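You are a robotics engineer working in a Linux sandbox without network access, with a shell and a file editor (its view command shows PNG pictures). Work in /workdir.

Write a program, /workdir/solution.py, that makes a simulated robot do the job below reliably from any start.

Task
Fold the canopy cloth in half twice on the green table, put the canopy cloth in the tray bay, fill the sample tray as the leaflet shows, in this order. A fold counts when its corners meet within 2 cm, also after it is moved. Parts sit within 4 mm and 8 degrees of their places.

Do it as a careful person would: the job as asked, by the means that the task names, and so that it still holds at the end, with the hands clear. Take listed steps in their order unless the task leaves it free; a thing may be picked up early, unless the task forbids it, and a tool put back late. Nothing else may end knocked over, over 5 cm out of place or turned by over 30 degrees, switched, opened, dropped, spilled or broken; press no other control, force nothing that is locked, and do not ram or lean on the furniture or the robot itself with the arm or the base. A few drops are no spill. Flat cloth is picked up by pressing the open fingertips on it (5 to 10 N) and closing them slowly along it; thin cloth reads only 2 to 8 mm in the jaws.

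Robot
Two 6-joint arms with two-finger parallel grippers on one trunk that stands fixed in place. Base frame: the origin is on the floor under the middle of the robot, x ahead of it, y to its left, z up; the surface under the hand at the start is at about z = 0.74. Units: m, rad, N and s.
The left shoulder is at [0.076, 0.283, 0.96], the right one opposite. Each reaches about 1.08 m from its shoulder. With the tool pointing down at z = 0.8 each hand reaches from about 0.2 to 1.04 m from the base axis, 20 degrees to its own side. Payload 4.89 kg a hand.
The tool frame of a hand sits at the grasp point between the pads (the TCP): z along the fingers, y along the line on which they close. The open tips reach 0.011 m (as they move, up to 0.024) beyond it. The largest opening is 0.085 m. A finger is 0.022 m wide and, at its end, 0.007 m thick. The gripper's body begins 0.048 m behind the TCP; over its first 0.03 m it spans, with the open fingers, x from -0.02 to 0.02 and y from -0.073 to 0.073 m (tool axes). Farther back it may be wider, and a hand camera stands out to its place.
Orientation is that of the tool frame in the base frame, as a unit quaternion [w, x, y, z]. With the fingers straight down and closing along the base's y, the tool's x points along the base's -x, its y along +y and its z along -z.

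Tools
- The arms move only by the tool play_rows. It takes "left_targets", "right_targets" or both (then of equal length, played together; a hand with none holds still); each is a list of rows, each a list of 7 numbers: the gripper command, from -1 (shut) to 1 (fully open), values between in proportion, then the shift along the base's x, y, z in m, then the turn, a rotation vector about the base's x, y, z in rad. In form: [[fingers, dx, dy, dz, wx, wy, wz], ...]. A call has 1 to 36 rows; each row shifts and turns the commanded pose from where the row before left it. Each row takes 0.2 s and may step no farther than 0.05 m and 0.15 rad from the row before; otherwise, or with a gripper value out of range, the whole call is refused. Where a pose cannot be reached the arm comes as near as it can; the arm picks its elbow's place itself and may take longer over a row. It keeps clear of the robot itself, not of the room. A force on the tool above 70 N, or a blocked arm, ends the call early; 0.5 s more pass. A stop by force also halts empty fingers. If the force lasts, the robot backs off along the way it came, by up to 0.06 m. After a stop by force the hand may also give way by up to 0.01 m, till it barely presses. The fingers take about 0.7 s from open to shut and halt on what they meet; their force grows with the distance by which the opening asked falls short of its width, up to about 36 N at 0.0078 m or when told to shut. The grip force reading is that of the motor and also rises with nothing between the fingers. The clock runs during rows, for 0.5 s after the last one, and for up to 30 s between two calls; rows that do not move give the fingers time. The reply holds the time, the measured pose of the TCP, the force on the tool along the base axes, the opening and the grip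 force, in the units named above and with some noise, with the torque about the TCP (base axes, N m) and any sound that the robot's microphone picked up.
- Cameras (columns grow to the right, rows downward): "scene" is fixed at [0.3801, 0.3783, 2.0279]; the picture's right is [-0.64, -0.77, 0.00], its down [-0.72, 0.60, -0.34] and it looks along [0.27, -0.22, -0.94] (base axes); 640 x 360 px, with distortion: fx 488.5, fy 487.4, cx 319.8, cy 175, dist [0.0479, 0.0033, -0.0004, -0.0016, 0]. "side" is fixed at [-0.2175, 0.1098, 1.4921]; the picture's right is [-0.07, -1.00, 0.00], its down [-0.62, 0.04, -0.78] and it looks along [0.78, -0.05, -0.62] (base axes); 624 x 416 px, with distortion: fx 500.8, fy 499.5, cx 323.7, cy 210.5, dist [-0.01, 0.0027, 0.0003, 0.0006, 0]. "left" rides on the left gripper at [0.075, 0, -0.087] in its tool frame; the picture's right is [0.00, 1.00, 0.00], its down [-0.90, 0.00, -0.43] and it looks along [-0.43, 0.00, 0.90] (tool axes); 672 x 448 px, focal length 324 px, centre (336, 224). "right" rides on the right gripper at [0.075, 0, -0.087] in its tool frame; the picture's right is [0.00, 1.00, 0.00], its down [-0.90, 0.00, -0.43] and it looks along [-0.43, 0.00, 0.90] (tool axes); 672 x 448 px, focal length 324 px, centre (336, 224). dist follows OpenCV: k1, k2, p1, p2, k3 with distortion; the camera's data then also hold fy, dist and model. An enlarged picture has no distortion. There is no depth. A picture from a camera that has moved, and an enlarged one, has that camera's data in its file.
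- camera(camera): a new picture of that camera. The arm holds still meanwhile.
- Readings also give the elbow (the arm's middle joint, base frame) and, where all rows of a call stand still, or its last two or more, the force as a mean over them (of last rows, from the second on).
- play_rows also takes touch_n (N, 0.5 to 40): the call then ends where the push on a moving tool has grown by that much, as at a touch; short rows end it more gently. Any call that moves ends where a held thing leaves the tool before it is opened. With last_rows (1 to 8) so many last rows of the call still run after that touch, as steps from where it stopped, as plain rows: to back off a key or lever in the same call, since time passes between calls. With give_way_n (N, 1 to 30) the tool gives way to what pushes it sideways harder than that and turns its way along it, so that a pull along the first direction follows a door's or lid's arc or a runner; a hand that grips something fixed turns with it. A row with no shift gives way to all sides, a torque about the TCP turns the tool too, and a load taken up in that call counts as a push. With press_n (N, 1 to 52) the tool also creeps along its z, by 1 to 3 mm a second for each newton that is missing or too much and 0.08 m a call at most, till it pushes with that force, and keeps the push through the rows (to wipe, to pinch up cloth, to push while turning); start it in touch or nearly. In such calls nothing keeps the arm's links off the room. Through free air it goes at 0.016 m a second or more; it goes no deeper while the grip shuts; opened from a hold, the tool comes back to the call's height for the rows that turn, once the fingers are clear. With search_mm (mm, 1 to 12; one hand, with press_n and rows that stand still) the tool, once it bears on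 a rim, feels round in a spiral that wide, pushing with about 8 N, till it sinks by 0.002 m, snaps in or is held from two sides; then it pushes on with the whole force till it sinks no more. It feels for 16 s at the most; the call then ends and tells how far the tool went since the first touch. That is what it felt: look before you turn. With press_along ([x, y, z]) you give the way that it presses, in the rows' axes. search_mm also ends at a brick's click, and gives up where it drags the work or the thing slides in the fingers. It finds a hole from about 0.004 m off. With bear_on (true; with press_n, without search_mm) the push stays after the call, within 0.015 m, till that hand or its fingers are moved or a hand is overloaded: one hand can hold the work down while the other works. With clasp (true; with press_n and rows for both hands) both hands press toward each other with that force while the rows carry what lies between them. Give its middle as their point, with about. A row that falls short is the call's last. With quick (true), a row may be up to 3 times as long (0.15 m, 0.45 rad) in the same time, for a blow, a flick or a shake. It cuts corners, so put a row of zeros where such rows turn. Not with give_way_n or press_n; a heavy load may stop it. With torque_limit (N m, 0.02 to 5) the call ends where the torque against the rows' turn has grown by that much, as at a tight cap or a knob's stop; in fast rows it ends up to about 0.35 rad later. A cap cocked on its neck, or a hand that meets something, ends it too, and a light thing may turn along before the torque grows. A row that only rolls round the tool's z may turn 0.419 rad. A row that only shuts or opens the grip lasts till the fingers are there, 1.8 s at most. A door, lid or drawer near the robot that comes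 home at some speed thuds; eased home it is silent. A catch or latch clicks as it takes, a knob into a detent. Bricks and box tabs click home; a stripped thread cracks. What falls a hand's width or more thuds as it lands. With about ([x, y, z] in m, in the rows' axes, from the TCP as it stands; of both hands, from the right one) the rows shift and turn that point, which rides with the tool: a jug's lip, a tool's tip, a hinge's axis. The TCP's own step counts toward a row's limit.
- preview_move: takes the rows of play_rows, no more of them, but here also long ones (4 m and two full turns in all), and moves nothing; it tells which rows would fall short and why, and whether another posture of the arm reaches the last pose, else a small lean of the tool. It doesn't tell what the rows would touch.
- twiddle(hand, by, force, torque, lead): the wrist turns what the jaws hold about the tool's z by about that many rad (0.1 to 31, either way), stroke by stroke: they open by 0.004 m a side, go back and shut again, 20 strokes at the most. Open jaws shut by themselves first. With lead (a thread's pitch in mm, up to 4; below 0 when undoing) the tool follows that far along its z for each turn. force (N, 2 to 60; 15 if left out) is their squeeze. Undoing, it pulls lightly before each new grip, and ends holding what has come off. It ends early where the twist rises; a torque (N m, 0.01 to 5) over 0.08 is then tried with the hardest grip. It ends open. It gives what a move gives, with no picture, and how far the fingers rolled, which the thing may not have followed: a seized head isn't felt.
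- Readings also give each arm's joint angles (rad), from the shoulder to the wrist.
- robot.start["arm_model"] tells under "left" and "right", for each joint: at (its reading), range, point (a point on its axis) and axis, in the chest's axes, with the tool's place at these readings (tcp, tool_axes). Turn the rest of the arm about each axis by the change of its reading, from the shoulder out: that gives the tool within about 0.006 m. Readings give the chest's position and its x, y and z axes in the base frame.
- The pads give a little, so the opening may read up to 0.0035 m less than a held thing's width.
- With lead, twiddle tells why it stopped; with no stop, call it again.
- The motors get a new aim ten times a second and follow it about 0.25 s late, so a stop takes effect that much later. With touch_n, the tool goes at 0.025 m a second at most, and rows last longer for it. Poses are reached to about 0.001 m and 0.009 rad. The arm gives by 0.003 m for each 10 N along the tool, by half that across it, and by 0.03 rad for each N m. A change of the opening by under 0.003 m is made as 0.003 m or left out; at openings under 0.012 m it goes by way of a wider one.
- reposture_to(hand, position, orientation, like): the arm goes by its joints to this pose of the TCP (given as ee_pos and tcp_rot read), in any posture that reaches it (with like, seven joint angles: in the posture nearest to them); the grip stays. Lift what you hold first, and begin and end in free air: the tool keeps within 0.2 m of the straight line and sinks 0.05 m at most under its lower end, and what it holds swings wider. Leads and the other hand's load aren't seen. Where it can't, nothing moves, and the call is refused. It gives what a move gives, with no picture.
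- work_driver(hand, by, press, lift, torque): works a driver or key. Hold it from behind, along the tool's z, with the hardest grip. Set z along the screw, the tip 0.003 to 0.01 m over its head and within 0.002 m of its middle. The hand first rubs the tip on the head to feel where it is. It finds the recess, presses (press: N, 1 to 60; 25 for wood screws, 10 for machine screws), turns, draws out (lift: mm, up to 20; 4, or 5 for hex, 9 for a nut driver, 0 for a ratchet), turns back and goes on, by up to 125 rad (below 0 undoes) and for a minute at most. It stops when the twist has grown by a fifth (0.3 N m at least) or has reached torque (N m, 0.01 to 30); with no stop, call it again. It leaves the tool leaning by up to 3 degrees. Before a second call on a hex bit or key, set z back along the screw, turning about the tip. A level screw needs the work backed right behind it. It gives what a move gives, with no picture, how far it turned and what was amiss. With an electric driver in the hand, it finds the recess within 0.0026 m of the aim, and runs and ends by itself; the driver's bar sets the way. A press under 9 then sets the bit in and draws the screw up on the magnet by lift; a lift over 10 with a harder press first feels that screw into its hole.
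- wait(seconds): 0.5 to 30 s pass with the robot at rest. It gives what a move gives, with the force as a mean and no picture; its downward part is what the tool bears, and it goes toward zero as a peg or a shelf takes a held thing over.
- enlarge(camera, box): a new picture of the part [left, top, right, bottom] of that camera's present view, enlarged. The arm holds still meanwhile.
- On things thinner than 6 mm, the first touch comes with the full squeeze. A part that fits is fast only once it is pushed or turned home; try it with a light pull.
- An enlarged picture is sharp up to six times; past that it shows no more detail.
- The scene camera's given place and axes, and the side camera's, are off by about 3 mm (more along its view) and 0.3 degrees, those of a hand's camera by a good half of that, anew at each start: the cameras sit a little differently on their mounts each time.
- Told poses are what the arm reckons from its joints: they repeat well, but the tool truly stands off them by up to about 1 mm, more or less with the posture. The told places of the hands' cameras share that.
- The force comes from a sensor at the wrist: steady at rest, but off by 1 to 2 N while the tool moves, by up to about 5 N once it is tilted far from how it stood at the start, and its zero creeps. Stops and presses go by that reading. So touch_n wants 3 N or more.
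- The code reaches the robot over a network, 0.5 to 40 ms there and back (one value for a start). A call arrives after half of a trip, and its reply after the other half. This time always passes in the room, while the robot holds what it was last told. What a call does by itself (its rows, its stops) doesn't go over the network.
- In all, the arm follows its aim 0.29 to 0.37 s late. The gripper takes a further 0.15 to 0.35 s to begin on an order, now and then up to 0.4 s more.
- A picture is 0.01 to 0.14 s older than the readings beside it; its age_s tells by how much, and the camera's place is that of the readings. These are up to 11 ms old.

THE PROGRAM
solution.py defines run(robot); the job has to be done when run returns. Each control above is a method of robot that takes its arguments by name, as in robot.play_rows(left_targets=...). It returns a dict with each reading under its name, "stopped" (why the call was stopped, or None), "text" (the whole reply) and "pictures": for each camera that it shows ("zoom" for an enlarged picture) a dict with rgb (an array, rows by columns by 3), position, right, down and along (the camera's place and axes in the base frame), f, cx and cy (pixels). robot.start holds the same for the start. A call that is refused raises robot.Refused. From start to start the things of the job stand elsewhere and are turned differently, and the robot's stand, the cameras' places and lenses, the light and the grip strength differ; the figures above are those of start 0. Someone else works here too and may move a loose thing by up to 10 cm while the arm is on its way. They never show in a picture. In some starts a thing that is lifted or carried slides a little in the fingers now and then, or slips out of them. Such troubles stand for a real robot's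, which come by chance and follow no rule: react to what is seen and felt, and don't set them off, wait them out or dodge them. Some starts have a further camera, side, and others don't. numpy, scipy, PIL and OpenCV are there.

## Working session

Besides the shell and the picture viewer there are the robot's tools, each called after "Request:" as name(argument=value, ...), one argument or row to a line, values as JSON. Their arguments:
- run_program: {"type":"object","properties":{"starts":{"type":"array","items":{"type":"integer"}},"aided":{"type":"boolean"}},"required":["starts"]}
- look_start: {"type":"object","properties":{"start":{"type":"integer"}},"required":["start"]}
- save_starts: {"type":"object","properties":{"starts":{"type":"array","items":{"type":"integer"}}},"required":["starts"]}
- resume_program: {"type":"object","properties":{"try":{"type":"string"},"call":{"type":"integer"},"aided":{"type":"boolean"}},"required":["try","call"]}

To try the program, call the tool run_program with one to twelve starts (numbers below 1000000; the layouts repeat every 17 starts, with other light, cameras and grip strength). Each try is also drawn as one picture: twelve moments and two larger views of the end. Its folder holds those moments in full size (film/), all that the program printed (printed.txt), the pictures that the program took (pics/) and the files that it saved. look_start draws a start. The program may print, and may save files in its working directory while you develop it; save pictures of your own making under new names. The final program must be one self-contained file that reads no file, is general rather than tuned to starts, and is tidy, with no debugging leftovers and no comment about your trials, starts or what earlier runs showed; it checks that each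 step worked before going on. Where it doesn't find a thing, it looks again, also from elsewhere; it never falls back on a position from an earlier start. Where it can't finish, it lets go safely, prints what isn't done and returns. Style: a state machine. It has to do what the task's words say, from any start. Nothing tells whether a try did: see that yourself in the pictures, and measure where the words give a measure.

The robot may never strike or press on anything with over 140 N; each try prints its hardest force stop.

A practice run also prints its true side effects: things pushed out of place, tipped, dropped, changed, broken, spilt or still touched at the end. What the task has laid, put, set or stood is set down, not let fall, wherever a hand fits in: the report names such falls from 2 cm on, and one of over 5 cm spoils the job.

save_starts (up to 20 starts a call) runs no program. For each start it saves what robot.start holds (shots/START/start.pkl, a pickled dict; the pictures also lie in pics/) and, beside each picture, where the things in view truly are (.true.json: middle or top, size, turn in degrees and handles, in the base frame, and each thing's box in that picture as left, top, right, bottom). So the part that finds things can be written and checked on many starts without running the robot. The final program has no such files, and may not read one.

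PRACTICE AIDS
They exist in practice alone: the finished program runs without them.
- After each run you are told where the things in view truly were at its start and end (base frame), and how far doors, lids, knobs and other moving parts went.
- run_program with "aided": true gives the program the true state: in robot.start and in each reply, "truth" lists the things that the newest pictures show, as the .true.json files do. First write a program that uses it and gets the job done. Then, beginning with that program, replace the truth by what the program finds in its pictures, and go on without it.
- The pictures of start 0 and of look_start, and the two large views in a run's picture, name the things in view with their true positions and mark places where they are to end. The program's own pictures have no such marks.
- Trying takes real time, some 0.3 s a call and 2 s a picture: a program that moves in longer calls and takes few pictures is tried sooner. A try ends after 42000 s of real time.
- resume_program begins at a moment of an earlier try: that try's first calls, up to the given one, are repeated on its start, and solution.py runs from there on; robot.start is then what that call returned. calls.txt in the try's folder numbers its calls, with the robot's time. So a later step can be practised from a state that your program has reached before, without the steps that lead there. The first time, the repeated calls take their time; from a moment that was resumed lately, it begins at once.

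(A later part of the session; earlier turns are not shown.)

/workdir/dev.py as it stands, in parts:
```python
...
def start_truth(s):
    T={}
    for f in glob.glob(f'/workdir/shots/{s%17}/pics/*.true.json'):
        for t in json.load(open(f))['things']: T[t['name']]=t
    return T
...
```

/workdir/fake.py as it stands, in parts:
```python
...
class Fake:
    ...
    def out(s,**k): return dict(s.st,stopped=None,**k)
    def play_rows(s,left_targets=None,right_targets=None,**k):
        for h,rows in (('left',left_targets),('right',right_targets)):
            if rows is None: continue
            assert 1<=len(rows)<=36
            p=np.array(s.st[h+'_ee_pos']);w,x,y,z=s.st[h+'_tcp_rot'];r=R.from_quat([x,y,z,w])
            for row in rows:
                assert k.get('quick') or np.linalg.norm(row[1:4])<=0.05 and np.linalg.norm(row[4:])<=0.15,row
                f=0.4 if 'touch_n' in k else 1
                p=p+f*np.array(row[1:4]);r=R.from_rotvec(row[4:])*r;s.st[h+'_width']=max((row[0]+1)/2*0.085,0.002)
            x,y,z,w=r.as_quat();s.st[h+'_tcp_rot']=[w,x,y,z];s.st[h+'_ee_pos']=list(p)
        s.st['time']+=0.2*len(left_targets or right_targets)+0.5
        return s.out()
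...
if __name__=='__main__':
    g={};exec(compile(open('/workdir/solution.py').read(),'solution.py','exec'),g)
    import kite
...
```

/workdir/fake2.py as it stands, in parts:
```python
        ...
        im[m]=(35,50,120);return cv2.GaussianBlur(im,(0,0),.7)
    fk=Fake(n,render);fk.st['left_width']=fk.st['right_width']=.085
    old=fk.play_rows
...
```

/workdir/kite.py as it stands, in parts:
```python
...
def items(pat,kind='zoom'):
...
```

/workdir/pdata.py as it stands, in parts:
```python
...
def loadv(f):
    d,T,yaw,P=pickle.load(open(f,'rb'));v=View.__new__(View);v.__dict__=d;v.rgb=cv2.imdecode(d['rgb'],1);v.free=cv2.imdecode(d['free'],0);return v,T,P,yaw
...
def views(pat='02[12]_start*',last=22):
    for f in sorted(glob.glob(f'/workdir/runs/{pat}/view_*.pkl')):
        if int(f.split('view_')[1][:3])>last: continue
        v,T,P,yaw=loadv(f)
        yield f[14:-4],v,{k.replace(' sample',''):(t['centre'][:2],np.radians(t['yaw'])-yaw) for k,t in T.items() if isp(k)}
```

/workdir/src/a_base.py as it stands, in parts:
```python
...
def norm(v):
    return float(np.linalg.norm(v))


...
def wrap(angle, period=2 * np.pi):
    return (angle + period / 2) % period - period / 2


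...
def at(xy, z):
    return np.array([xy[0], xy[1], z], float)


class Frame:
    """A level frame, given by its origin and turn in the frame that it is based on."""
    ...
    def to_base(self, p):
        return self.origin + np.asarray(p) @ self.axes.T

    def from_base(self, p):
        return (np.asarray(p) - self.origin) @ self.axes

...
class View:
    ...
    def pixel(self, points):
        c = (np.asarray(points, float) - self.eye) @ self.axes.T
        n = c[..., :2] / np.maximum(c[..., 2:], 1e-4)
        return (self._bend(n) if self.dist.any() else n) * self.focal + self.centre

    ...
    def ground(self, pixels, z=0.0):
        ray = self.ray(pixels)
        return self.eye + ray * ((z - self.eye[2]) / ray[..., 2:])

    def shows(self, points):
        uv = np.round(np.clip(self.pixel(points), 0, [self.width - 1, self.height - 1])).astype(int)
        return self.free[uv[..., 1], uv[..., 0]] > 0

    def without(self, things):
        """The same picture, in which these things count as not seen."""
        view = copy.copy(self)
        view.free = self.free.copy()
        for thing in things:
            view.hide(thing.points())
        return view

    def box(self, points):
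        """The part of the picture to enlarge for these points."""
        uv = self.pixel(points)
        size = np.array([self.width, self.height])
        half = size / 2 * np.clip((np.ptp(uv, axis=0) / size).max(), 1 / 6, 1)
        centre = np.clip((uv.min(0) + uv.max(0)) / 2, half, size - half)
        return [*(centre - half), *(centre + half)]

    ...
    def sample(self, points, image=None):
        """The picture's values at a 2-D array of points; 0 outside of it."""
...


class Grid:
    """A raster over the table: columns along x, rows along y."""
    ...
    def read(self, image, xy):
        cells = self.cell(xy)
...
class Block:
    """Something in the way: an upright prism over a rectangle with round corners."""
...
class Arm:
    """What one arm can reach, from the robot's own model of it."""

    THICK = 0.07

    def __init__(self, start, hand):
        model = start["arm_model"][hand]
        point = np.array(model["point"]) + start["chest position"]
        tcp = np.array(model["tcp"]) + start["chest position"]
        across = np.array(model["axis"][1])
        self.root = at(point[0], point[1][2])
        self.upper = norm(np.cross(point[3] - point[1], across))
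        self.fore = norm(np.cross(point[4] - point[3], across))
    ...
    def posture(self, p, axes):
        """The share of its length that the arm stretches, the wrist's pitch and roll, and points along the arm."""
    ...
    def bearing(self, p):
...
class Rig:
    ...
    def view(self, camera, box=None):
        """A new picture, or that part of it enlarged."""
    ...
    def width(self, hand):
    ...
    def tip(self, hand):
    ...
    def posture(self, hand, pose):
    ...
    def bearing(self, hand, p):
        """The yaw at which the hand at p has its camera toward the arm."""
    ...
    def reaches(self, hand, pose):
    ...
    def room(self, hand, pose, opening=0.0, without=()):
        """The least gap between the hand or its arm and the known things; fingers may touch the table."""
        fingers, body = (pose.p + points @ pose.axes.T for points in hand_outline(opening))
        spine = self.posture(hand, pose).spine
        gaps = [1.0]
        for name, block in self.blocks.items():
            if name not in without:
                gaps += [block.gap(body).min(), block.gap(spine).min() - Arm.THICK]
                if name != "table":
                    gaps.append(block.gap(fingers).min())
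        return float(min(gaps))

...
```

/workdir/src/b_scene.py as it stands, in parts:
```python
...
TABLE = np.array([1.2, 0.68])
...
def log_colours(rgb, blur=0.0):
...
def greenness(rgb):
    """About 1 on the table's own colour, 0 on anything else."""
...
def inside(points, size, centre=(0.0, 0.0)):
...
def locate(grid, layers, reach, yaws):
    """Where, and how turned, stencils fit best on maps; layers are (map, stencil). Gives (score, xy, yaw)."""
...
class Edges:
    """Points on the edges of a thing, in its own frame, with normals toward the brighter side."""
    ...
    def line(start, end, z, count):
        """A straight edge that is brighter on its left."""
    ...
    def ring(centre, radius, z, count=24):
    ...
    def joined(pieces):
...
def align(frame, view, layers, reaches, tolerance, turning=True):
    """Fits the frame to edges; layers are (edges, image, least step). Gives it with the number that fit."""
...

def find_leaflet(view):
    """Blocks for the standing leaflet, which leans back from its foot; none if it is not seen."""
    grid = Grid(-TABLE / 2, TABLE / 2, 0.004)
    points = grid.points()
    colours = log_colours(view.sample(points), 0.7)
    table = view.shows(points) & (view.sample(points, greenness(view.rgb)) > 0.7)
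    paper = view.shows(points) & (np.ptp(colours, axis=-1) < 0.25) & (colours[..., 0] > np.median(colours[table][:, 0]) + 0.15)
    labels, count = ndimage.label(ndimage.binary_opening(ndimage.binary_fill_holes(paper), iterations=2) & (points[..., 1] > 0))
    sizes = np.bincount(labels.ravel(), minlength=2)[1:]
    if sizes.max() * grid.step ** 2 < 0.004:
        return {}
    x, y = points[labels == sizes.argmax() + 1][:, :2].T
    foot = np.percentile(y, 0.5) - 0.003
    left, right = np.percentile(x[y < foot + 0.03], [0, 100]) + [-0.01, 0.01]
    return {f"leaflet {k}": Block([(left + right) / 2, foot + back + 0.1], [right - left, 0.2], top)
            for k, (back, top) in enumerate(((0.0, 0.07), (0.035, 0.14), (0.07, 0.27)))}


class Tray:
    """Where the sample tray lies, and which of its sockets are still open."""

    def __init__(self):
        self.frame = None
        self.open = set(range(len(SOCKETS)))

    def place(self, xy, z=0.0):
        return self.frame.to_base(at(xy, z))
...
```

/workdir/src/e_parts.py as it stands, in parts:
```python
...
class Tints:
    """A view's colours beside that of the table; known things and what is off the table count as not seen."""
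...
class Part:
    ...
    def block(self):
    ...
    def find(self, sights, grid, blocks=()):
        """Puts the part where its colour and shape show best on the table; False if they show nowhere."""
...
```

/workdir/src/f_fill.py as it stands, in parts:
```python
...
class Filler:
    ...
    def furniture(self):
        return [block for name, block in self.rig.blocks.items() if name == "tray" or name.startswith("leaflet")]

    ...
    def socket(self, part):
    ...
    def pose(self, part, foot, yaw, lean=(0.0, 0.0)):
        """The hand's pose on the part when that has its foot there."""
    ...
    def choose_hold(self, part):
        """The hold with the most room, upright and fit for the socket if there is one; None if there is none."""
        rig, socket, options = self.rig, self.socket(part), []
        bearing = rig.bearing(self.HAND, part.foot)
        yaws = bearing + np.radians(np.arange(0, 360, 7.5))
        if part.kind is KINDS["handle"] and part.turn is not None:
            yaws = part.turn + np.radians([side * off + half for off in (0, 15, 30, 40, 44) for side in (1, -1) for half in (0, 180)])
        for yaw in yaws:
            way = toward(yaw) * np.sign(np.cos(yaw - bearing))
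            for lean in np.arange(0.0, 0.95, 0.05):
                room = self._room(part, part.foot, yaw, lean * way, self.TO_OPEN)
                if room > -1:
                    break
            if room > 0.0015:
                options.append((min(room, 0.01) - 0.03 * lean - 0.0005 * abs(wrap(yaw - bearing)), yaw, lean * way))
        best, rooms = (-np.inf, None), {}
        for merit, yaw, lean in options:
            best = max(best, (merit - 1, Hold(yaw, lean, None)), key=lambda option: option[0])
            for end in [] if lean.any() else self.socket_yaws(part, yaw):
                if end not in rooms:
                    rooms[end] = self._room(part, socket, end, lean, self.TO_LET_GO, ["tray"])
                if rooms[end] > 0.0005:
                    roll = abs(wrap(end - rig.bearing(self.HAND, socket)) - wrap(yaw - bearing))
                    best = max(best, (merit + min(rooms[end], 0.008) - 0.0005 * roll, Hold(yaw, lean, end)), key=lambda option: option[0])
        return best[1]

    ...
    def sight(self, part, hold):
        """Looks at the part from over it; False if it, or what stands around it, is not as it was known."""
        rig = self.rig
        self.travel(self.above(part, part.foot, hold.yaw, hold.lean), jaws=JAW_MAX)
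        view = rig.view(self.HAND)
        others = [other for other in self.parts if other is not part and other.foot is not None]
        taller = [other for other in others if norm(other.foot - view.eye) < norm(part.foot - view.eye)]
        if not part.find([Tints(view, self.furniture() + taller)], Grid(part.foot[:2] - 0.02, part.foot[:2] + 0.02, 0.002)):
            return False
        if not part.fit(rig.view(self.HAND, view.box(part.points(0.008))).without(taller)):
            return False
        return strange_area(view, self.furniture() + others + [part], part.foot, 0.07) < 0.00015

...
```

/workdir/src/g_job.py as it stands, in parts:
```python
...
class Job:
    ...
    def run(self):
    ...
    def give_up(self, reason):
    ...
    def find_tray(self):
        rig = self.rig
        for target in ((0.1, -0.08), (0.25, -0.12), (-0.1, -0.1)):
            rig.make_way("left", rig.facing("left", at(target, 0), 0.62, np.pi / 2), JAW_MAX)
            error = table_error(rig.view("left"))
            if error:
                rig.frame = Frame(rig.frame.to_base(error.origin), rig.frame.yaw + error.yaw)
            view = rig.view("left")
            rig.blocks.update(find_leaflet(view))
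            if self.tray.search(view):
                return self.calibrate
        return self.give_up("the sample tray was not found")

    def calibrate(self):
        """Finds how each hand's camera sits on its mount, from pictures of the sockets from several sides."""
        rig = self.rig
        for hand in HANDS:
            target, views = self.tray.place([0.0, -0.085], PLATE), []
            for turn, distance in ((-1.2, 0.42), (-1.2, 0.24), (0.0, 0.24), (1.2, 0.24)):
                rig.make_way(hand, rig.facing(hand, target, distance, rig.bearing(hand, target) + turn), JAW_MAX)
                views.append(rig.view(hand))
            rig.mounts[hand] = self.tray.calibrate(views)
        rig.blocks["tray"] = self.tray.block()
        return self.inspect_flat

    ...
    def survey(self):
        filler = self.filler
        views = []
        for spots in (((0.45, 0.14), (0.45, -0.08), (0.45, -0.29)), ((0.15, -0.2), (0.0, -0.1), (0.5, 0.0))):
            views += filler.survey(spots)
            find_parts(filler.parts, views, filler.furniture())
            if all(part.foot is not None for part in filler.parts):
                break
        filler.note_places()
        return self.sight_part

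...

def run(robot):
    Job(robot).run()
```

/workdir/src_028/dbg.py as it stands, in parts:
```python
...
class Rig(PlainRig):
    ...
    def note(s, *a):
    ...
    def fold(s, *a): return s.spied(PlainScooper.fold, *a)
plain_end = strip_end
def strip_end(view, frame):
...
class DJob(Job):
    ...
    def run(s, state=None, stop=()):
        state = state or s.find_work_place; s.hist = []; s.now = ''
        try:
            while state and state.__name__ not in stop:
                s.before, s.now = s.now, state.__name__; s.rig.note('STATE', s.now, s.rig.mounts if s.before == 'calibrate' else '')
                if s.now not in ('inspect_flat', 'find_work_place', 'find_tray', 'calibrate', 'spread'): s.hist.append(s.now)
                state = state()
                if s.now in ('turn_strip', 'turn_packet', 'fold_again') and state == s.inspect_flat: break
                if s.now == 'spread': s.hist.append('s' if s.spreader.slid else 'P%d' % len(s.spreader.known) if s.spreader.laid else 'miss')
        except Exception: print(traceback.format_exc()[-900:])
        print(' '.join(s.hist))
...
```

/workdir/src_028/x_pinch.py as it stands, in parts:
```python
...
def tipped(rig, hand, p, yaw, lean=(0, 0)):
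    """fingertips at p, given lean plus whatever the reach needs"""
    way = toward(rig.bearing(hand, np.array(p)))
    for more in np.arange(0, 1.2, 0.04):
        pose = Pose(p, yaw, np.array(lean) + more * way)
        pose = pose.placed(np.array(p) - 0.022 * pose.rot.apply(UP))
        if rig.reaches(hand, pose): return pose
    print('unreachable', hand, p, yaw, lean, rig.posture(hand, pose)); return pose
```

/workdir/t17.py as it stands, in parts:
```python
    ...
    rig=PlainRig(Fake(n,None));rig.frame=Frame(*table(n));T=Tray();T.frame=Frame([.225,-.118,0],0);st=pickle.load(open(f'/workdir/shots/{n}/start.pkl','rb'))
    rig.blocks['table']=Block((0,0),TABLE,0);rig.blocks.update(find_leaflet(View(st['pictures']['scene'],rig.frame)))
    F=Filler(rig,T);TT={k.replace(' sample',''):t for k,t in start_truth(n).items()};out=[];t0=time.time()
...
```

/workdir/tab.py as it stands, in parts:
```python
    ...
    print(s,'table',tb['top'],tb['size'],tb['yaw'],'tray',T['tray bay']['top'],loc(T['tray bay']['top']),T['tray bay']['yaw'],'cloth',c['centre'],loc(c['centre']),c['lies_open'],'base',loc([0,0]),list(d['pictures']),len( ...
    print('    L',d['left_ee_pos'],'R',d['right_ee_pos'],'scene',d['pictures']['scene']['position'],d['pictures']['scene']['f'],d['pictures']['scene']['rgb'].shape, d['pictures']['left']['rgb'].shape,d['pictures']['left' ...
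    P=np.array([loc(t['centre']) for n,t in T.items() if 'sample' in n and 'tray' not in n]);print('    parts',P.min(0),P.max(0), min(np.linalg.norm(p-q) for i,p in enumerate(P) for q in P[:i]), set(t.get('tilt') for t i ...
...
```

View /workdir/tmp/a.png

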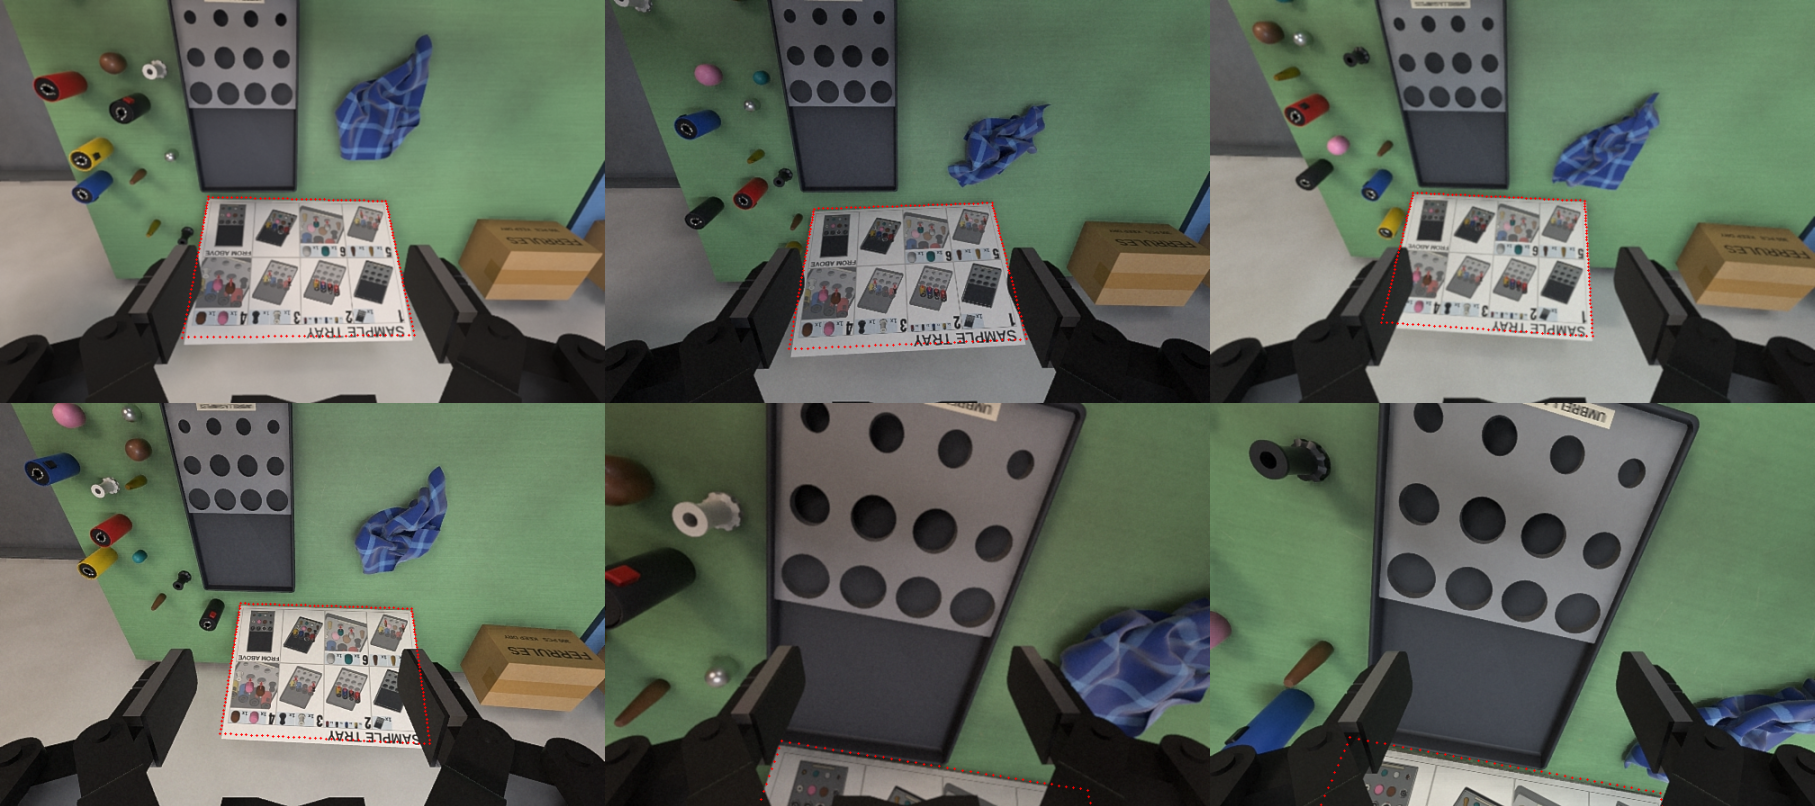

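```bash
cd /workdir && python3 - <<'E'
import re
p='src/b_scene.py';s=open(p).read()
a=s.index('def find_leaflet(view):');b=s.index('class Tray:')
s=s[:a]+'''class Leaflet(Block):
    """The leaflet: a board that leans back from its foot. The frame is at the middle of that foot."""

    WIDTH, DEPTH, HEIGHT, SLANT = 0.42, 0.195, 0.267, 0.55

    def __init__(self, frame):
        super().__init__(frame.to_base([0, self.DEPTH / 2, 0]), (self.WIDTH, self.DEPTH), self.HEIGHT, frame.yaw)
        self.frame = frame

    def points(self):
        side = [(0, 0), (self.SLANT * self.HEIGHT, self.HEIGHT), (self.DEPTH, 0)]
        return self.frame.to_base([(x, y, z) for x in (-self.WIDTH / 2, self.WIDTH / 2) for y, z in side])

    def gap(self, points):
        x, y, z = np.moveaxis(self.frame.from_base(points), -1, 0)
        aside = np.abs(x) - self.WIDTH / 2
        off = np.max([(self.SLANT * z - y) / np.hypot(1, self.SLANT), z - self.HEIGHT, y - self.DEPTH], 0)
        return np.hypot(np.maximum(aside, 0), np.maximum(off, 0)) + np.minimum(np.maximum(aside, off), 0)

    def refined(self, view, reaches=(0.012, 0.005)):
        """The leaflet where this picture shows its lower edges, or itself if it does not."""
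        x, z = self.WIDTH / 2, np.linspace(0.005, 0.11, 25)
        sides = [Edges(np.column_stack([np.full_like(z, side * x), self.SLANT * z, z]), [(side, 0, 0)] * len(z)) for side in (-1, 1)]
        edges = Edges.joined(sides + [Edges.line((x, 0), (-x, 0), 0.0, 40)])
        frame, count = align(self.frame, view, [(edges, greenness(view.rgb), 0.3)], reaches, 0.002)
        return Leaflet(frame) if count >= 30 else self

    @staticmethod
    def search(view):
        """The leaflet as this picture shows it, or None."""
        grid = Grid(-TABLE / 2, TABLE / 2, 0.004)
        points = grid.points()
        colours = log_colours(view.sample(points), 0.7)
        table = view.shows(points) & (view.sample(points, greenness(view.rgb)) > 0.7)
        paper = view.shows(points) & (np.ptp(colours, axis=-1) < 0.25) & (colours[..., 0] > np.median(colours[table][:, 0]) + 0.15)
        labels, _ = ndimage.label(ndimage.binary_opening(ndimage.binary_fill_holes(paper), iterations=2) & (points[..., 1] > 0))
        sizes = np.bincount(labels.ravel(), minlength=2)[1:]
        if sizes.max() * grid.step ** 2 < 0.004:
            return None
        x, y = points[labels == sizes.argmax() + 1][:, :2].T
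        foot = np.percentile(y, 3)
        middle = np.percentile(x[y < foot + 0.04], [0, 100]).mean()
        return Leaflet(Frame([middle, foot, 0.0], 0.0)).refined(view, (0.03, 0.012, 0.005))


'''+s[b:]
open(p,'w').write(s)
p='src/a_base.py';s=open(p).read()
s=s.replace("    THICK = 0.07\n","    THICK = np.array([0.07] * 7 + [0.06, 0.06, 0.05])\n").replace("block.gap(spine).min() - Arm.THICK]","(block.gap(spine) - Arm.THICK).min()]")
open(p,'w').write(s)
p='src/g_job.py';s=open(p).read()
s=s.replace("""            rig.blocks.update(find_leaflet(view))
            if self.tray.search(view):
                return self.calibrate
        return self.give_up("the sample tray was not found")""","""            leaflet = Leaflet.search(view)
            if leaflet and self.tray.search(view):
                rig.blocks["leaflet"] = leaflet
                return self.calibrate
        return self.give_up("the sample tray and its leaflet were not found")""")
open(p,'w').write(s)
p='src/f_fill.py';s=open(p).read()
s=s.replace("""        return [block for name, block in self.rig.blocks.items() if name == "tray" or name.startswith("leaflet")]""","""        return [self.rig.blocks[name] for name in ("tray", "leaflet")]""")
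open(p,'w').write(s)
p='src/dbg.py';s=open(p).read()
s=re.sub(r'    rig.blocks.update\(\{f"leaflet.*\n',"    t = rig.T.get('leaflet'); rig.blocks['leaflet'] = Leaflet(Frame(at(rig.frame.from_base(t['centre']) - [0, 0.0965, 0], 0), np.radians(t['yaw']) - rig.frame.yaw)) if t else Leaflet(Frame([0.12, 0.095, 0], 0))\n",s)
open(p,'w').write(s)
E
cat > t19.py <<'E'
from pdata import *
for r in sorted(glob.glob('runs/02[12]_start*')):
    fs=sorted(glob.glob(f'{r}/view_*.pkl'))
    _,T,_,yaw=loadv(fs[-1]);t=T['leaflet'];L=Frame(at(t['centre'],0),np.radians(t['yaw'])-yaw);o=L.to_base([0,-.0965,0])
    v=loadv(fs[1])[0];v.__class__=View;l=Leaflet.search(v)
    print(r,((l.frame.origin-o)*1000).round(),np.degrees(wrap(l.frame.yaw-L.yaw)).round(1))
E
python3 t19.py
./build.sh a_base.py b_scene.py c_sheet.py d_cloth.py e_parts.py f_fill.py g_job.py dbg.py
sed -i "s/rig.blocks.update(find_leaflet(View(st\['pictures'\]\['scene'\],rig.frame)))/rig.blocks['leaflet']=Leaflet.search(View(st['pictures']['scene'],rig.frame));print('   leaflet',rig.blocks['leaflet'].centre)/" t17.py; time python3 t17.py
```

```text
runs/021_start17 [4. 1. 0.] -0.1
runs/021_start18 [-42.   3.   0.] 0.1
runs/021_start19 [-2.  3.  0.] 0.2
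runs/021_start22 [-2. -2.  0.] 0.6
runs/021_start23 [ 4. -1.  0.] -0.1
runs/021_start28 [2. 1. 0.] 0.3
runs/022_start0 [-2. -1.  0.] -0.0
runs/022_start1 [-39.   8.   0.] -0.1
runs/022_start10 [2. 0. 0.] 0.0
runs/022_start14 [-4.  3.  0.] -0.3
runs/022_start16 [-51.  -2.   0.] 0.0
runs/022_start2 [ 1. -1.  0.] 0.4
runs/022_start3 [-1.  1.  0.] 0.4
runs/022_start4 [7. 3. 0.] 0.1
runs/022_start5 [1. 1. 0.] 0.8
runs/022_start6 [-2.  1.  0.] -0.2
runs/022_start7 [-45.   1.   0.] -0.5
runs/022_start8 [-43.   1.   0.] 0.6
   leaflet [0.101 0.22 ]
0 4 31/98 21/4 38/4 47/4 35/9 13/12 51/3 30/3 54/15 54/15 49/14 49/14
   leaflet [0.171 0.206]
1 4 55/98 42/4 29/4 69/4 26/10 66/11 11/3 37/3 37/15 54/15 17/14 49/14
   leaflet [0.119 0.2  ]
2 3 37L0.15>[ 0.04 -0.18] 30L0.55>[ 0.04 -0.18] 78L0.25>[ 0.04 -0.18] 59/4 47/27 36/22 36/3 26/3 9/35 49/31 48/11 15/14
   leaflet [0.123 0.197]
3 3 51/98 28/4 18/4 65/4 3/28 18/9 51/3 33/3 40/15 54/15 28/14 49/14
   leaflet [0.054 0.221]
4 3 41/98 29L0.70>[ 0.04 -0.22] 29/4 40/4 20L0.25>[ 0.04 -0.2 ] 19/17 23/3 48/3 46L0.40>[ 0.04 -0.26] 36/31 25/11 49/11
   leaflet [0.1   0.213]
5 3 24L0.00>[ 0.56 -0.16] 93/4 39/4 14/4 13L0.00>[ 0.5  -0.06] 66/9 42/3 49/3 11L0.00>[ 0.42 -0.26] 51/15 13/14 23/14
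   leaflet [0.127 0.197]
6 4 31/98 33L0.15>[ 0.04 -0.14] 10L0.85>[ 0.04 -0.14] 44/4 58/9 42/25 40/3 47L0.25>[ 0.42 -0.24] 54/30 24/35 49/11 20L0.40>[ 0.42 -0.26]
   leaflet [0.129 0.19 ]
7 3 26/98 44/4 31/4 20/4 51/9 33/8 28/3 41/3 31/15 40/15 49/14 18/14
   leaflet [0.226 0.22 ]
8 5 50/98 40/4 41/4 31/4 19/10 20/12 47/3 49/3 54/15 10/15 49/14 49/14
   leaflet [-0.12   0.117]
9 5 51/98 73/4 29/4 86/4 11/9 34/13 34/3 35/3 54/15 14/15 49/14 49/14
   leaflet [0.154 0.197]
10 5 33/98 66L0.15>[ 0.04 -0.18] 60L0.20>[ 0.42 -0.12] 9L0.80>[ 0.42 -0.12] 30/10 40/28 10/3 42/3 26/30 44/31 39/11 49/11
   leaflet [-0.158  0.109]
11 3 34/98 44/4 56L0.40>[ 0.04 -0.22] 32/4 23/9 41/16 10/3 51/3 8L0.85>[ 0.04 -0.26] 35/31 22L0.15>[ 0.04 -0.26] 49/11
   leaflet [-0.184  0.109]
12 3 51/98 33/4 18L0.75>[ 0.04 -0.14] 37L0.15>[ 0.04 -0.14] 61/9 44/27 36/3 51/3 10/19 10/35 49/11 49/11
   leaflet [0.09  0.221]
13 3 12L0.80>[ 0.04 -0.18] 40/4 43/4 52L0.05>[ 0.48 -0.2 ] 28/28 21/28 51/3 45L0.35>[ 0.04 -0.2 ] 41/30 54/31 35/11 49/11
   leaflet [-0.096  0.109]
14 3 32/98 26/4 35/4 34/4 27/8 17/12 51/3 51/3 54/15 54/15 48/14 49/14
   leaflet [0.124 0.186]
15 4 80/98 27/4 26/4 16/4 11/9 24/10 51/3 37/3 46/15 27/15 49/14 49/14
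   leaflet [-0.098  0.121]
16 3 24/98 57/4 53/4 46/4 17/9 45/9 51/3 22/3 31/15 52/15 45/14 49/14
real	1m3.023s
user	0m52.848s
sys	0m0.300s
```

```bash
cd /workdir && python3 - <<'E'
p='src/b_scene.py';s=open(p).read()
a=s.index('    @staticmethod\n    def search(view):');b=s.index('class Tray:')
s=s[:a]+'''    @staticmethod
    def search(view):
        """The leaflet as this picture shows it, or None."""
        grid = Grid(-TABLE / 2, TABLE / 2, 0.004)
        points = grid.points()
        green = view.shows(points) * (2 * view.sample(points, greenness(view.rgb)) - 1)

        def foot(p):
            board = inside(p, (Leaflet.WIDTH, 0.04), (0, 0.02))
            return 3.0 * (inside(p, (Leaflet.WIDTH + 0.05, 0.056), (0, 0.012)) & ~board) - board

        _, xy, yaw = locate(grid, [(green, foot)], 0.26, np.radians(np.arange(-16, 17, 2)))
        guess = Leaflet(Frame(at(xy, 0), yaw))
        leaflet = guess.refined(view)
        return None if leaflet is guess else leaflet


'''+s[b:]
s=s.replace("def refined(self, view, reaches=(0.012, 0.005)):","def refined(self, view):").replace("0.3)], reaches, 0.002)\n        return Leaflet","0.3)], (0.015, 0.005), 0.002)\n        return Leaflet")
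open(p,'w').write(s)
E
python3 t19.py
```

```text
runs/021_start17 [4. 1. 0.] -0.1
runs/021_start18 [-1. -1.  0.] 0.1
runs/021_start19 [-2.  3.  0.] 0.2
runs/021_start22 [-2. -2.  0.] 0.6
runs/021_start23 [ 4. -1.  0.] -0.1
runs/021_start28 [2. 1. 0.] 0.3
runs/022_start0 [ 1. -1.  0.] 0.0
runs/022_start1 [-0.  4.  0.] -0.1
runs/022_start10 [-3.  0.  0.] 0.0
runs/022_start14 [3. 3. 0.] -0.2
runs/022_start16 [-4. -0.  0.] 0.0
runs/022_start2 [-4. -1.  0.] 0.4
runs/022_start3 [-1.  1.  0.] 0.4
runs/022_start4 [7. 3. 0.] 0.1
runs/022_start5 [1. 1. 0.] 0.8
runs/022_start6 [4. 0. 0.] -0.2
runs/022_start7 [-2. -0.  0.] -0.4
runs/022_start8 [-1.  3.  0.] 0.6
```

```bash
cd /workdir && python3 - <<'E'
p='src/dbg.py';s=open(p).read()
s=s.replace("plain_end = strip_end","""PlainFiller = Filler
class Filler(PlainFiller):
    def truth(s, part):
        t = s.rig.T.get(part.name.replace(' ', ' sample '))
        return (s.rig.frame.from_base(t['centre']), np.radians(t['yaw']) - s.rig.frame.yaw, t['tilt']) if t else (np.zeros(3), 0, 0)
    def err(s, part):
        c, yaw, tilt = s.truth(part)
        if part.foot is None: return 'none'
        return '%s%s%s' % (((part.foot - c)[:2] * 1000).round(1), '' if part.turn is None else ' turn%d' % np.degrees(wrap(part.turn - yaw, part.kind.period)), ' tilt%d' % tilt if tilt else '')
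    def sight(s, part, hold):
        ok = PlainFiller.sight(s, part, hold); s.rig.note('SIGHT', part.name, ok, s.err(part), 'hold', round(hold.yaw, 2), hold.lean, hold.socket_yaw); return ok
    def pick(s, part, hold):
        ok = PlainFiller.pick(s, part, hold); s.rig.note('PICK', part.name, ok, 'w%.1f' % (s.rig.width('right') * 1000)); return ok
    def see_tray(s, *a):
        ok = PlainFiller.see_tray(s, *a); t = s.rig.T['sample tray']
        s.rig.note('TRAY', ok, (s.tray.frame.origin * 1000).round(1), round(np.degrees(s.tray.frame.yaw), 2), 'true', (s.rig.frame.from_base(t['centre']) * 1000).round(1)); return ok
    def insert(s, part, yaw):
        s.rig.note('HELD', part.name, (s.truth(part)[0] - s.rig.pose('right').p).round(4) * 1000, s.truth(part)[2])
        ok = PlainFiller.insert(s, part, yaw); s.rig.note('INSERT', part.name, ok, ((s.rig.pose('right').p - s.pose(part, s.socket(part), yaw).p) * 1000).round(1)); return ok
plain_end = strip_end""")
s=s.replace("""                if s.now not in ('inspect_flat', 'find_work_place', 'find_tray', 'calibrate', 'spread'): s.hist.append(s.now)
""","""                if s.now not in ('inspect_flat', 'find_work_place', 'find_tray', 'calibrate', 'spread'): s.hist.append({'sight_part': '.', 'pick_part': 'p', 'seat_part': 'S', 'set_aside': 'A'}.get(s.now, s.now))
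""")
s=s.replace("""                if s.now == 'spread':""","""                if s.now == 'survey': s.rig.note('SURVEY', *[p.name + ' ' + s.filler.err(p) + ';' for p in s.filler.parts if not p.seated])
                if s.now == 'spread':""")
open(p,'w').write(s)
open('src/x_parts.py','w').write('''def run(robot):
    J = DJob(robot); J.run(stop=('inspect_flat',))
    C = J.rig.frame.from_base(J.rig.T['canopy cloth']['corners'])[:, :2]
    J.rig.blocks['cloth'] = Block((C.min(0) + C.max(0)) / 2, np.ptp(C, axis=0), 0.04)
    J.run(J.survey)
''')
p='src/g_job.py';s=open(p).read()
s=s.replace("""            views += filler.survey(spots)
""","""            views += filler.survey(spots)
            self.rig.blocks["leaflet"] = self.rig.blocks["leaflet"].refined(views[0])
""")
open(p,'w').write(s)
E
./build.sh a_base.py b_scene.py c_sheet.py d_cloth.py e_parts.py f_fill.py g_job.py dbg.py x_parts.py
cat > fake3.py <<'E'
# dry run of the parts phase with a crude render: python3 fake3.py START
from fake import *
g={};exec(compile(open('/workdir/solution.py').read(),'solution.py','exec'),g)
os.chdir('/workdir/tmp')
RGB=dict(red=(170,30,35),black=(25,25,28),blue=(25,55,150),yellow=(190,160,20),white=(200,200,200),brown=(95,58,40),pink=(220,130,175),gold=(110,90,15),silver=(170,170,170),teal=(20,120,130))
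for n in map(int,sys.argv[1:]):
    F=g['Frame'](*table(n));TF=g['Frame']([.225,-.118,0],0);TT={k.replace(' sample',''):t for k,t in start_truth(n).items()}
    PP=[g['Part'](*p) for p in g['LEAFLET']]
    for p in PP: p.foot=g['at'](F.from_base(TT[p.name]['centre']),0)
    held=[None]
    def render(d):
        v=g['View'](d,F);u=np.stack(np.meshgrid(np.arange(672),np.arange(448)),-1);ins=g['inside'];P=v.ground(u);im=np.zeros((448,672,3),np.uint8)+70
        im[ins(P,(1.2,.68))]=(110,150,105);im[ins(P,(.42,.3),(.05,.26))]=220
        Q=TF.from_base(v.ground(u,.018));im[ins(Q,(.212,.37))]=(60,63,72);im[ins(Q,(.2,.182),(0,-.0875))]=130
        for c,r in g['SOCKETS']: im[np.linalg.norm(Q[...,:2]-c,axis=-1)<r]=50
        for p in sorted(PP,key=lambda p:-np.linalg.norm(p.foot-v.eye)):
            if ((p.points()-v.eye)@v.axes[2]).min()<.02: continue
            for z,r,z2,r2 in zip(p.kind.z,p.kind.r,p.kind.z[1:],p.kind.r[1:]):
                q=np.vstack([g['Edges'].ring(p.foot,r,p.foot[2]+z,36).points,g['Edges'].ring(p.foot,r2,p.foot[2]+z2,36).points])
                cv2.fillConvexPoly(im,cv2.convexHull((np.clip(v.pixel(q),-9999,9999)*16).astype(np.int32)),RGB[p.colour],cv2.LINE_AA,4)
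        return cv2.GaussianBlur(im,(0,0),.7)
    fk=Fake(n,render);fk.st['left_width']=fk.st['right_width']=.085
    old=fk.play_rows
    def pr(**k):
        p0=np.array(fk.st['right_ee_pos']);t=k.pop('touch_n',None)
        r=old(**k)
        if J.rig.frame.yaw and 'right_targets' in k:
            J.rig.last=r;tip=J.rig.tip('right');w=fk.st['right_width']
            if held[0]: held[0].foot=held[0].foot+F.from_base(fk.st['right_ee_pos'])-F.from_base(p0)
            if held[0] and w>held[0].kind.width: held[0].foot[2]=max(held[0].foot[2],0);held[0]=None
            for p in PP:
                if not held[0] and np.linalg.norm(p.foot+[0,0,p.kind.hold]-tip)<.02 and w<p.kind.width: held[0]=p
            if held[0]: fk.st['right_width']=r['right_width']=held[0].kind.width-.002
            p=J.rig.pose('right')
            if not J.rig.reaches('right',p): print('   unreachable',J.now,p.p,np.array(J.rig.posture('right',p)[:3]))
        return r
    fk.play_rows=pr
    J=g['DJob'](fk);print('start',n);J.run(stop=('inspect_flat',));J.run(J.survey);print(round(fk.st['time']),'s',J.rig.n,'calls')
E
time python3 fake3.py 4; grep -E "SIGHT|SURVEY|INSERT|TRAY" tmp/notes.txt | head -60
```

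```text
start 4

Not done: the red handle and the parts after it are not in the tray
survey . survey . survey . survey . survey . survey . survey . survey . survey . finish
122 s 92 calls
27 37 SURVEY red handle [-1.2 -1.1]; black handle [ 1.1 -0.2]; blue handle [-0.1 -0.1]; yellow handle [-0.3  0.4]; black runner [ 0.7 -0.2]; white runner [-0.7 -0.6]; brown knob [-0.1  0.3]; pink knob [-3.6  3.4]; brown ferrule [ 0.1 -0.1]; gold ferrule [ 0.3 -0.2]; silver finial [-0.6 -0.7]; teal finial [ 0.2 -0.1];
29 40 SIGHT red handle False none hold 1.53 [0. 0.] 1.8318811464762006
35 48 SURVEY red handle [-1.2 -1.1]; black handle [ 1.1 -0.2]; blue handle [-0.1 -0.1]; yellow handle [-0.3  0.4]; black runner [ 0.7 -0.2]; white runner [-0.7 -0.6]; brown knob [-0.1  0.3]; pink knob [-3.6  3.4]; brown ferrule [ 0.1 -0.1]; gold ferrule [ 0.3 -0.2]; silver finial [-0.6 -0.7]; teal finial [ 0.2 -0.1];
37 51 SIGHT red handle False none hold 1.53 [0. 0.] 1.8318811464762006
43 58 SURVEY red handle [-1.2 -1.1]; black handle [ 1.1 -0.2]; blue handle [-0.1 -0.1]; yellow handle [-0.3  0.4]; black runner [ 0.7 -0.2]; white runner [-0.7 -0.6]; brown knob [-0.1  0.3]; pink knob [-3.6  3.4]; brown ferrule [ 0.1 -0.1]; gold ferrule [ 0.3 -0.2]; silver finial [-0.6 -0.7]; teal finial [ 0.2 -0.1];
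45 61 SIGHT red handle False none hold 1.53 [0. 0.] 1.8318811464762006
51 68 SURVEY red handle [-1.2 -1.1]; black handle [ 1.1 -0.2]; blue handle [-0.1 -0.1]; yellow handle [-0.3  0.4]; black runner [ 0.7 -0.2]; white runner [-0.7 -0.6]; brown knob [-0.1  0.3]; pink knob [-3.6  3.4]; brown ferrule [ 0.1 -0.1]; gold ferrule [ 0.3 -0.2]; silver finial [-0.6 -0.7]; teal finial [ 0.2 -0.1];
53 71 SIGHT red handle False none hold 1.53 [0. 0.] 1.8318811464762006
59 78 SURVEY red handle [-1.2 -1.1]; black handle [ 1.1 -0.2]; blue handle [-0.1 -0.1]; yellow handle [-0.3  0.4]; black runner [ 0.7 -0.2]; white runner [-0.7 -0.6]; brown knob [-0.1  0.3]; pink knob [-3.6  3.4]; brown ferrule [ 0.1 -0.1]; gold ferrule [ 0.3 -0.2]; silver finial [-0.6 -0.7]; teal finial [ 0.2 -0.1];
61 81 SIGHT red handle False none hold 1.53 [0. 0.] 1.8318811464762006
67 88 SURVEY red handle [-1.2 -1.1]; black handle [ 1.1 -0.2]; blue handle [-0.1 -0.1]; yellow handle [-0.3  0.4]; black runner [ 0.7 -0.2]; white runner [-0.7 -0.6]; brown knob [-0.1  0.3]; pink knob [-3.6  3.4]; brown ferrule [ 0.1 -0.1]; gold ferrule [ 0.3 -0.2]; silver finial [-0.6 -0.7]; teal finial [ 0.2 -0.1];
69 92 SIGHT red handle False none hold 1.53 [0. 0.] 1.8318811464762006
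75 99 SURVEY red handle [-1.2 -1.1]; black handle [ 1.1 -0.2]; blue handle [-0.1 -0.1]; yellow handle [-0.3  0.4]; black runner [ 0.7 -0.2]; white runner [-0.7 -0.6]; brown knob [-0.1  0.3]; pink knob [-3.6  3.4]; brown ferrule [ 0.1 -0.1]; gold ferrule [ 0.3 -0.2]; silver finial [-0.6 -0.7]; teal finial [ 0.2 -0.1];
77 102 SIGHT red handle False none hold 1.53 [0. 0.] 1.8318811464762006
83 109 SURVEY red handle [-1.2 -1.1]; black handle [ 1.1 -0.2]; blue handle [-0.1 -0.1]; yellow handle [-0.3  0.4]; black runner [ 0.7 -0.2]; white runner [-0.7 -0.6]; brown knob [-0.1  0.3]; pink knob [-3.6  3.4]; brown ferrule [ 0.1 -0.1]; gold ferrule [ 0.3 -0.2]; silver finial [-0.6 -0.7]; teal finial [ 0.2 -0.1];
85 112 SIGHT red handle False none hold 1.53 [0. 0.] 1.8318811464762006
91 119 SURVEY red handle [-1.2 -1.1]; black handle [ 1.1 -0.2]; blue handle [-0.1 -0.1]; yellow handle [-0.3  0.4]; black runner [ 0.7 -0.2]; white runner [-0.7 -0.6]; brown knob [-0.1  0.3]; pink knob [-3.6  3.4]; brown ferrule [ 0.1 -0.1]; gold ferrule [ 0.3 -0.2]; silver finial [-0.6 -0.7]; teal finial [ 0.2 -0.1];
real	0m48.142s
user	0m42.568s
sys	0m0.708s
```

```bash
cd /workdir && python3 - <<'E'
p='src/f_fill.py';s=open(p).read()
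s=s.replace("""        if not part.find([Tints(view, self.furniture() + taller)], Grid(part.foot[:2] - 0.02, part.foot[:2] + 0.02, 0.002)):
            return False
""","""        known, grid = part.foot, Grid(part.foot[:2] - 0.12, part.foot[:2] + 0.12, 0.003)
        if not part.find([Tints(view, self.furniture() + others)], grid) or norm(part.foot - known) > 0.015:
            return False
""").replace("""        taller = [other for other in others if norm(other.foot - view.eye) < norm(part.foot - view.eye)]
""","").replace("view.box(part.points(0.008))).without(taller))","view.box(part.points(0.008))).without(others))")
open(p,'w').write(s)
E
./build.sh a_base.py b_scene.py c_sheet.py d_cloth.py e_parts.py f_fill.py g_job.py dbg.py x_parts.py
time python3 fake3.py 4; grep -E "SIGHT|SURVEY|INSERT|TRAY" tmp/notes.txt | cut -c1-120 | head -50
```

```text
start 4

Traceback (most recent call last):
  File "solution.py", line 2140, in run
    state = state()
  File "solution.py", line 2015, in seat_part
    filler.see_tray()
    ~~~~~~~~~~~~~~~^^
  File "solution.py", line 2108, in see_tray
    ok = PlainFiller.see_tray(s, *a); t = s.rig.T['sample tray']
                                          ~~~~~~~^^^^^^^^^^^^^^^
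KeyError: 'sample tray'

survey . . . . . . p S
58 s 52 calls
27 37 SURVEY red handle [-1.2 -1.1]; black handle [ 1.1 -0.2]; blue handle [-0.1 -0.1]; yellow handle [-0.3  0.4]; black
30 40 SIGHT red handle True [ 0.  -0.1] turn14 hold 1.53 [0. 0.] 1.8318811464762006
33 42 SIGHT red handle True [-0.  -0.1] turn41 hold 1.18 [0. 0.] -1.571510894912742
36 44 SIGHT red handle True [ 0.  -0.1] turn-37 hold 1.65 [-0.  0.] -1.571510894912742
39 46 SIGHT red handle True [-0.  -0.1] turn112 hold 1.03 [0. 0.] -0.8035660240352371
42 48 SIGHT red handle True [ 0. -0.] turn155 hold 2.11 [-0.  0.] -2.339455765790247
45 50 SIGHT red handle True [-0.  -0.1] turn157 hold 7.55 [0. 0.] 2.338026629554556
real	0m20.696s
user	0m15.431s
sys	0m0.589s
```

```bash
cd /workdir && python3 - <<'E'
p='src/dbg.py';s=open(p).read()
s=s.replace("t = s.rig.T['sample tray']\n        s.rig.note('TRAY'","t = s.rig.T.get('sample tray', {'centre': np.zeros(3)})\n        s.rig.note('TRAY'")
open(p,'w').write(s)
p='src/f_fill.py';s=open(p).read()
s=s.replace("options.append((min(room, 0.01) - 0.03 * lean - 0.0005 * abs(wrap(yaw - bearing)), yaw, lean * way))",
"options.append((min(room, 0.01) - 0.03 * lean - 0.001 * abs(wrap(yaw - bearing) - roll), yaw, lean * way))")
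s=s.replace("""        bearing = rig.bearing(self.HAND, part.foot)
        yaws =""","""        bearing, now = rig.bearing(self.HAND, part.foot), rig.pose(self.HAND)
        roll = wrap(now.yaw - rig.bearing(self.HAND, now.p))
        yaws =""")
s=s.replace("""                    roll = abs(wrap(end - rig.bearing(self.HAND, socket)) - wrap(yaw - bearing))
                    best = max(best, (merit + min(rooms[end], 0.008) - 0.0005 * roll, Hold""","""                    twist = abs(wrap(end - rig.bearing(self.HAND, socket)) - wrap(yaw - bearing))
                    best = max(best, (merit + min(rooms[end], 0.008) - 0.0005 * twist, Hold""")
open(p,'w').write(s)
E
./build.sh a_base.py b_scene.py c_sheet.py d_cloth.py e_parts.py f_fill.py g_job.py dbg.py x_parts.py
time python3 fake3.py 4; grep -E "SIGHT|SURVEY|INSERT|TRAY" tmp/notes.txt | cut -c1-120 | head -50
```

```text
start 4

survey . . p S . . p A . p S . . p S . . p S . p A . p S . p S . p S . p S . p A . p S . p S . p S . p S . finish
287 s 262 calls
27 37 SURVEY red handle [-1.2 -1.1]; black handle [ 1.1 -0.2]; blue handle [-0.1 -0.1]; yellow handle [-0.3  0.4]; black
30 40 SIGHT red handle True [-0.1 -0. ] turn-138 hold 6.24 [-0.  0.] 0.26108481968130376
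33 42 SIGHT red handle True [-0.1  0. ] turn-42 hold 5.56 [-0.  0.] -0.8035660240352369
40 54 TRAY True [ 224.3 -114.1    0. ] -0.06 true [ 158.5 -936.1 -740. ]
42 56 INSERT red handle True [ 0.  0. -3.]
48 65 SIGHT black handle True [ 0. -0.] turn122 hold 1.83 [-0.165  0.629] None
51 69 SIGHT black handle True [ 0.1 -0. ] turn122 hold 2.37 [-0.575  0.556] None
65 84 SIGHT black handle True [-295.5 -346.7] turn122 hold 2.38 [-0.  0.] 2.6169280144504827
72 93 TRAY True [ 224.4 -114.2    0. ] -0.1 true [ 158.5 -936.1 -740. ]
74 95 INSERT black handle True [ 0.  0. -3.]
80 100 SIGHT blue handle True [-0. -0.] turn145 hold 6.53 [0. 0.] 0.5217914785861362
83 102 SIGHT blue handle True [-0.  -0.1] turn145 hold 0.77 [0. 0.] -0.8046587529295542
90 110 TRAY True [ 224.3 -114.2    0. ] -0.07 true [ 158.5 -936.1 -740. ]
92 112 INSERT blue handle True [ 0.  0. -3.]
98 118 SIGHT yellow handle True [-0.  0.] turn116 hold 5.13 [-0.  0.] 5.758326171058474
101 120 SIGHT yellow handle True [-0.  0.] turn100 hold 5.45 [-0.  0.] 2.337480837149589
108 132 TRAY True [ 224.  -114.2    0. ] 0.03 true [ 158.5 -936.1 -740. ]
110 134 INSERT yellow handle True [ 0.  0. -3.]
116 139 SIGHT black runner True [ 0. -0.] turn5 hold 1.77 [-0.04   0.196] None
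130 154 SIGHT black runner True [-337.4 -245.7] turn22 hold 7.98 [-0.  0.] 1.571387463191741
137 161 TRAY True [ 224.2 -114.1    0. ] -0.04 true [ 158.5 -936.1 -740. ]
139 163 INSERT black runner True [ 0.  0. -3.]
145 168 SIGHT white runner True [ 0. -0.] turn-11 hold 7.42 [0. 0.] 1.3083363108013943
152 175 TRAY True [ 224.1 -114.2    0. ] -0.03 true [ 158.5 -936.1 -740. ]
154 177 INSERT white runner True [ 0.  0. -3.]
160 182 SIGHT brown knob True [-0. -0.] hold 7.28 [0. 0.] 0.7848928204825947
167 189 TRAY True [ 224.6 -114.2    0. ] -0.17 true [ 158.5 -936.1 -740. ]
169 191 INSERT brown knob True [ 0.  0. -3.]
175 197 SIGHT pink knob True [-0. -0.] hold 6.74 [0. 0.] 0.7824607287182688
182 204 TRAY True [ 224.2 -114.2    0. ] -0.05 true [ 158.5 -936.1 -740. ]
184 206 INSERT pink knob True [ 0. -0. -3.]
190 213 SIGHT brown ferrule True [ 0. -0.] hold 1.57 [0.002 0.4  ] None
204 228 SIGHT brown ferrule True [-408.4 -365.6] hold 7.88 [-0.  0.] 1.5698497308648087
211 235 TRAY True [ 224.3 -114.2    0. ] -0.06 true [ 158.5 -936.1 -740. ]
213 237 INSERT brown ferrule True [ 0. -0. -3.]
219 243 SIGHT gold ferrule True [ 0. -0.] hold 7.51 [0. 0.] 1.3079045478886642
226 249 TRAY True [ 224.1 -114.2    0. ] -0.01 true [ 158.5 -936.1 -740. ]
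228 251 INSERT gold ferrule True [ 0.  0. -3.]
234 256 SIGHT silver finial True [ 0. -0.] hold 7.43 [0. 0.] 0.7852968232380213
241 263 TRAY True [ 224.7 -113.9    0. ] -0.2 true [ 158.5 -936.1 -740. ]
243 265 INSERT silver finial True [ 0. -0. -3.]
249 271 SIGHT teal finial True [-0. -0.] hold 6.65 [0. 0.] 0.781885457262962
256 279 TRAY True [ 226.3 -113.8    0. ] -0.85 true [ 158.5 -936.1 -740. ]
258 281 INSERT teal finial True [ 0.  0. -3.]
real	0m40.813s
user	0m33.163s
sys	0m1.203s
```

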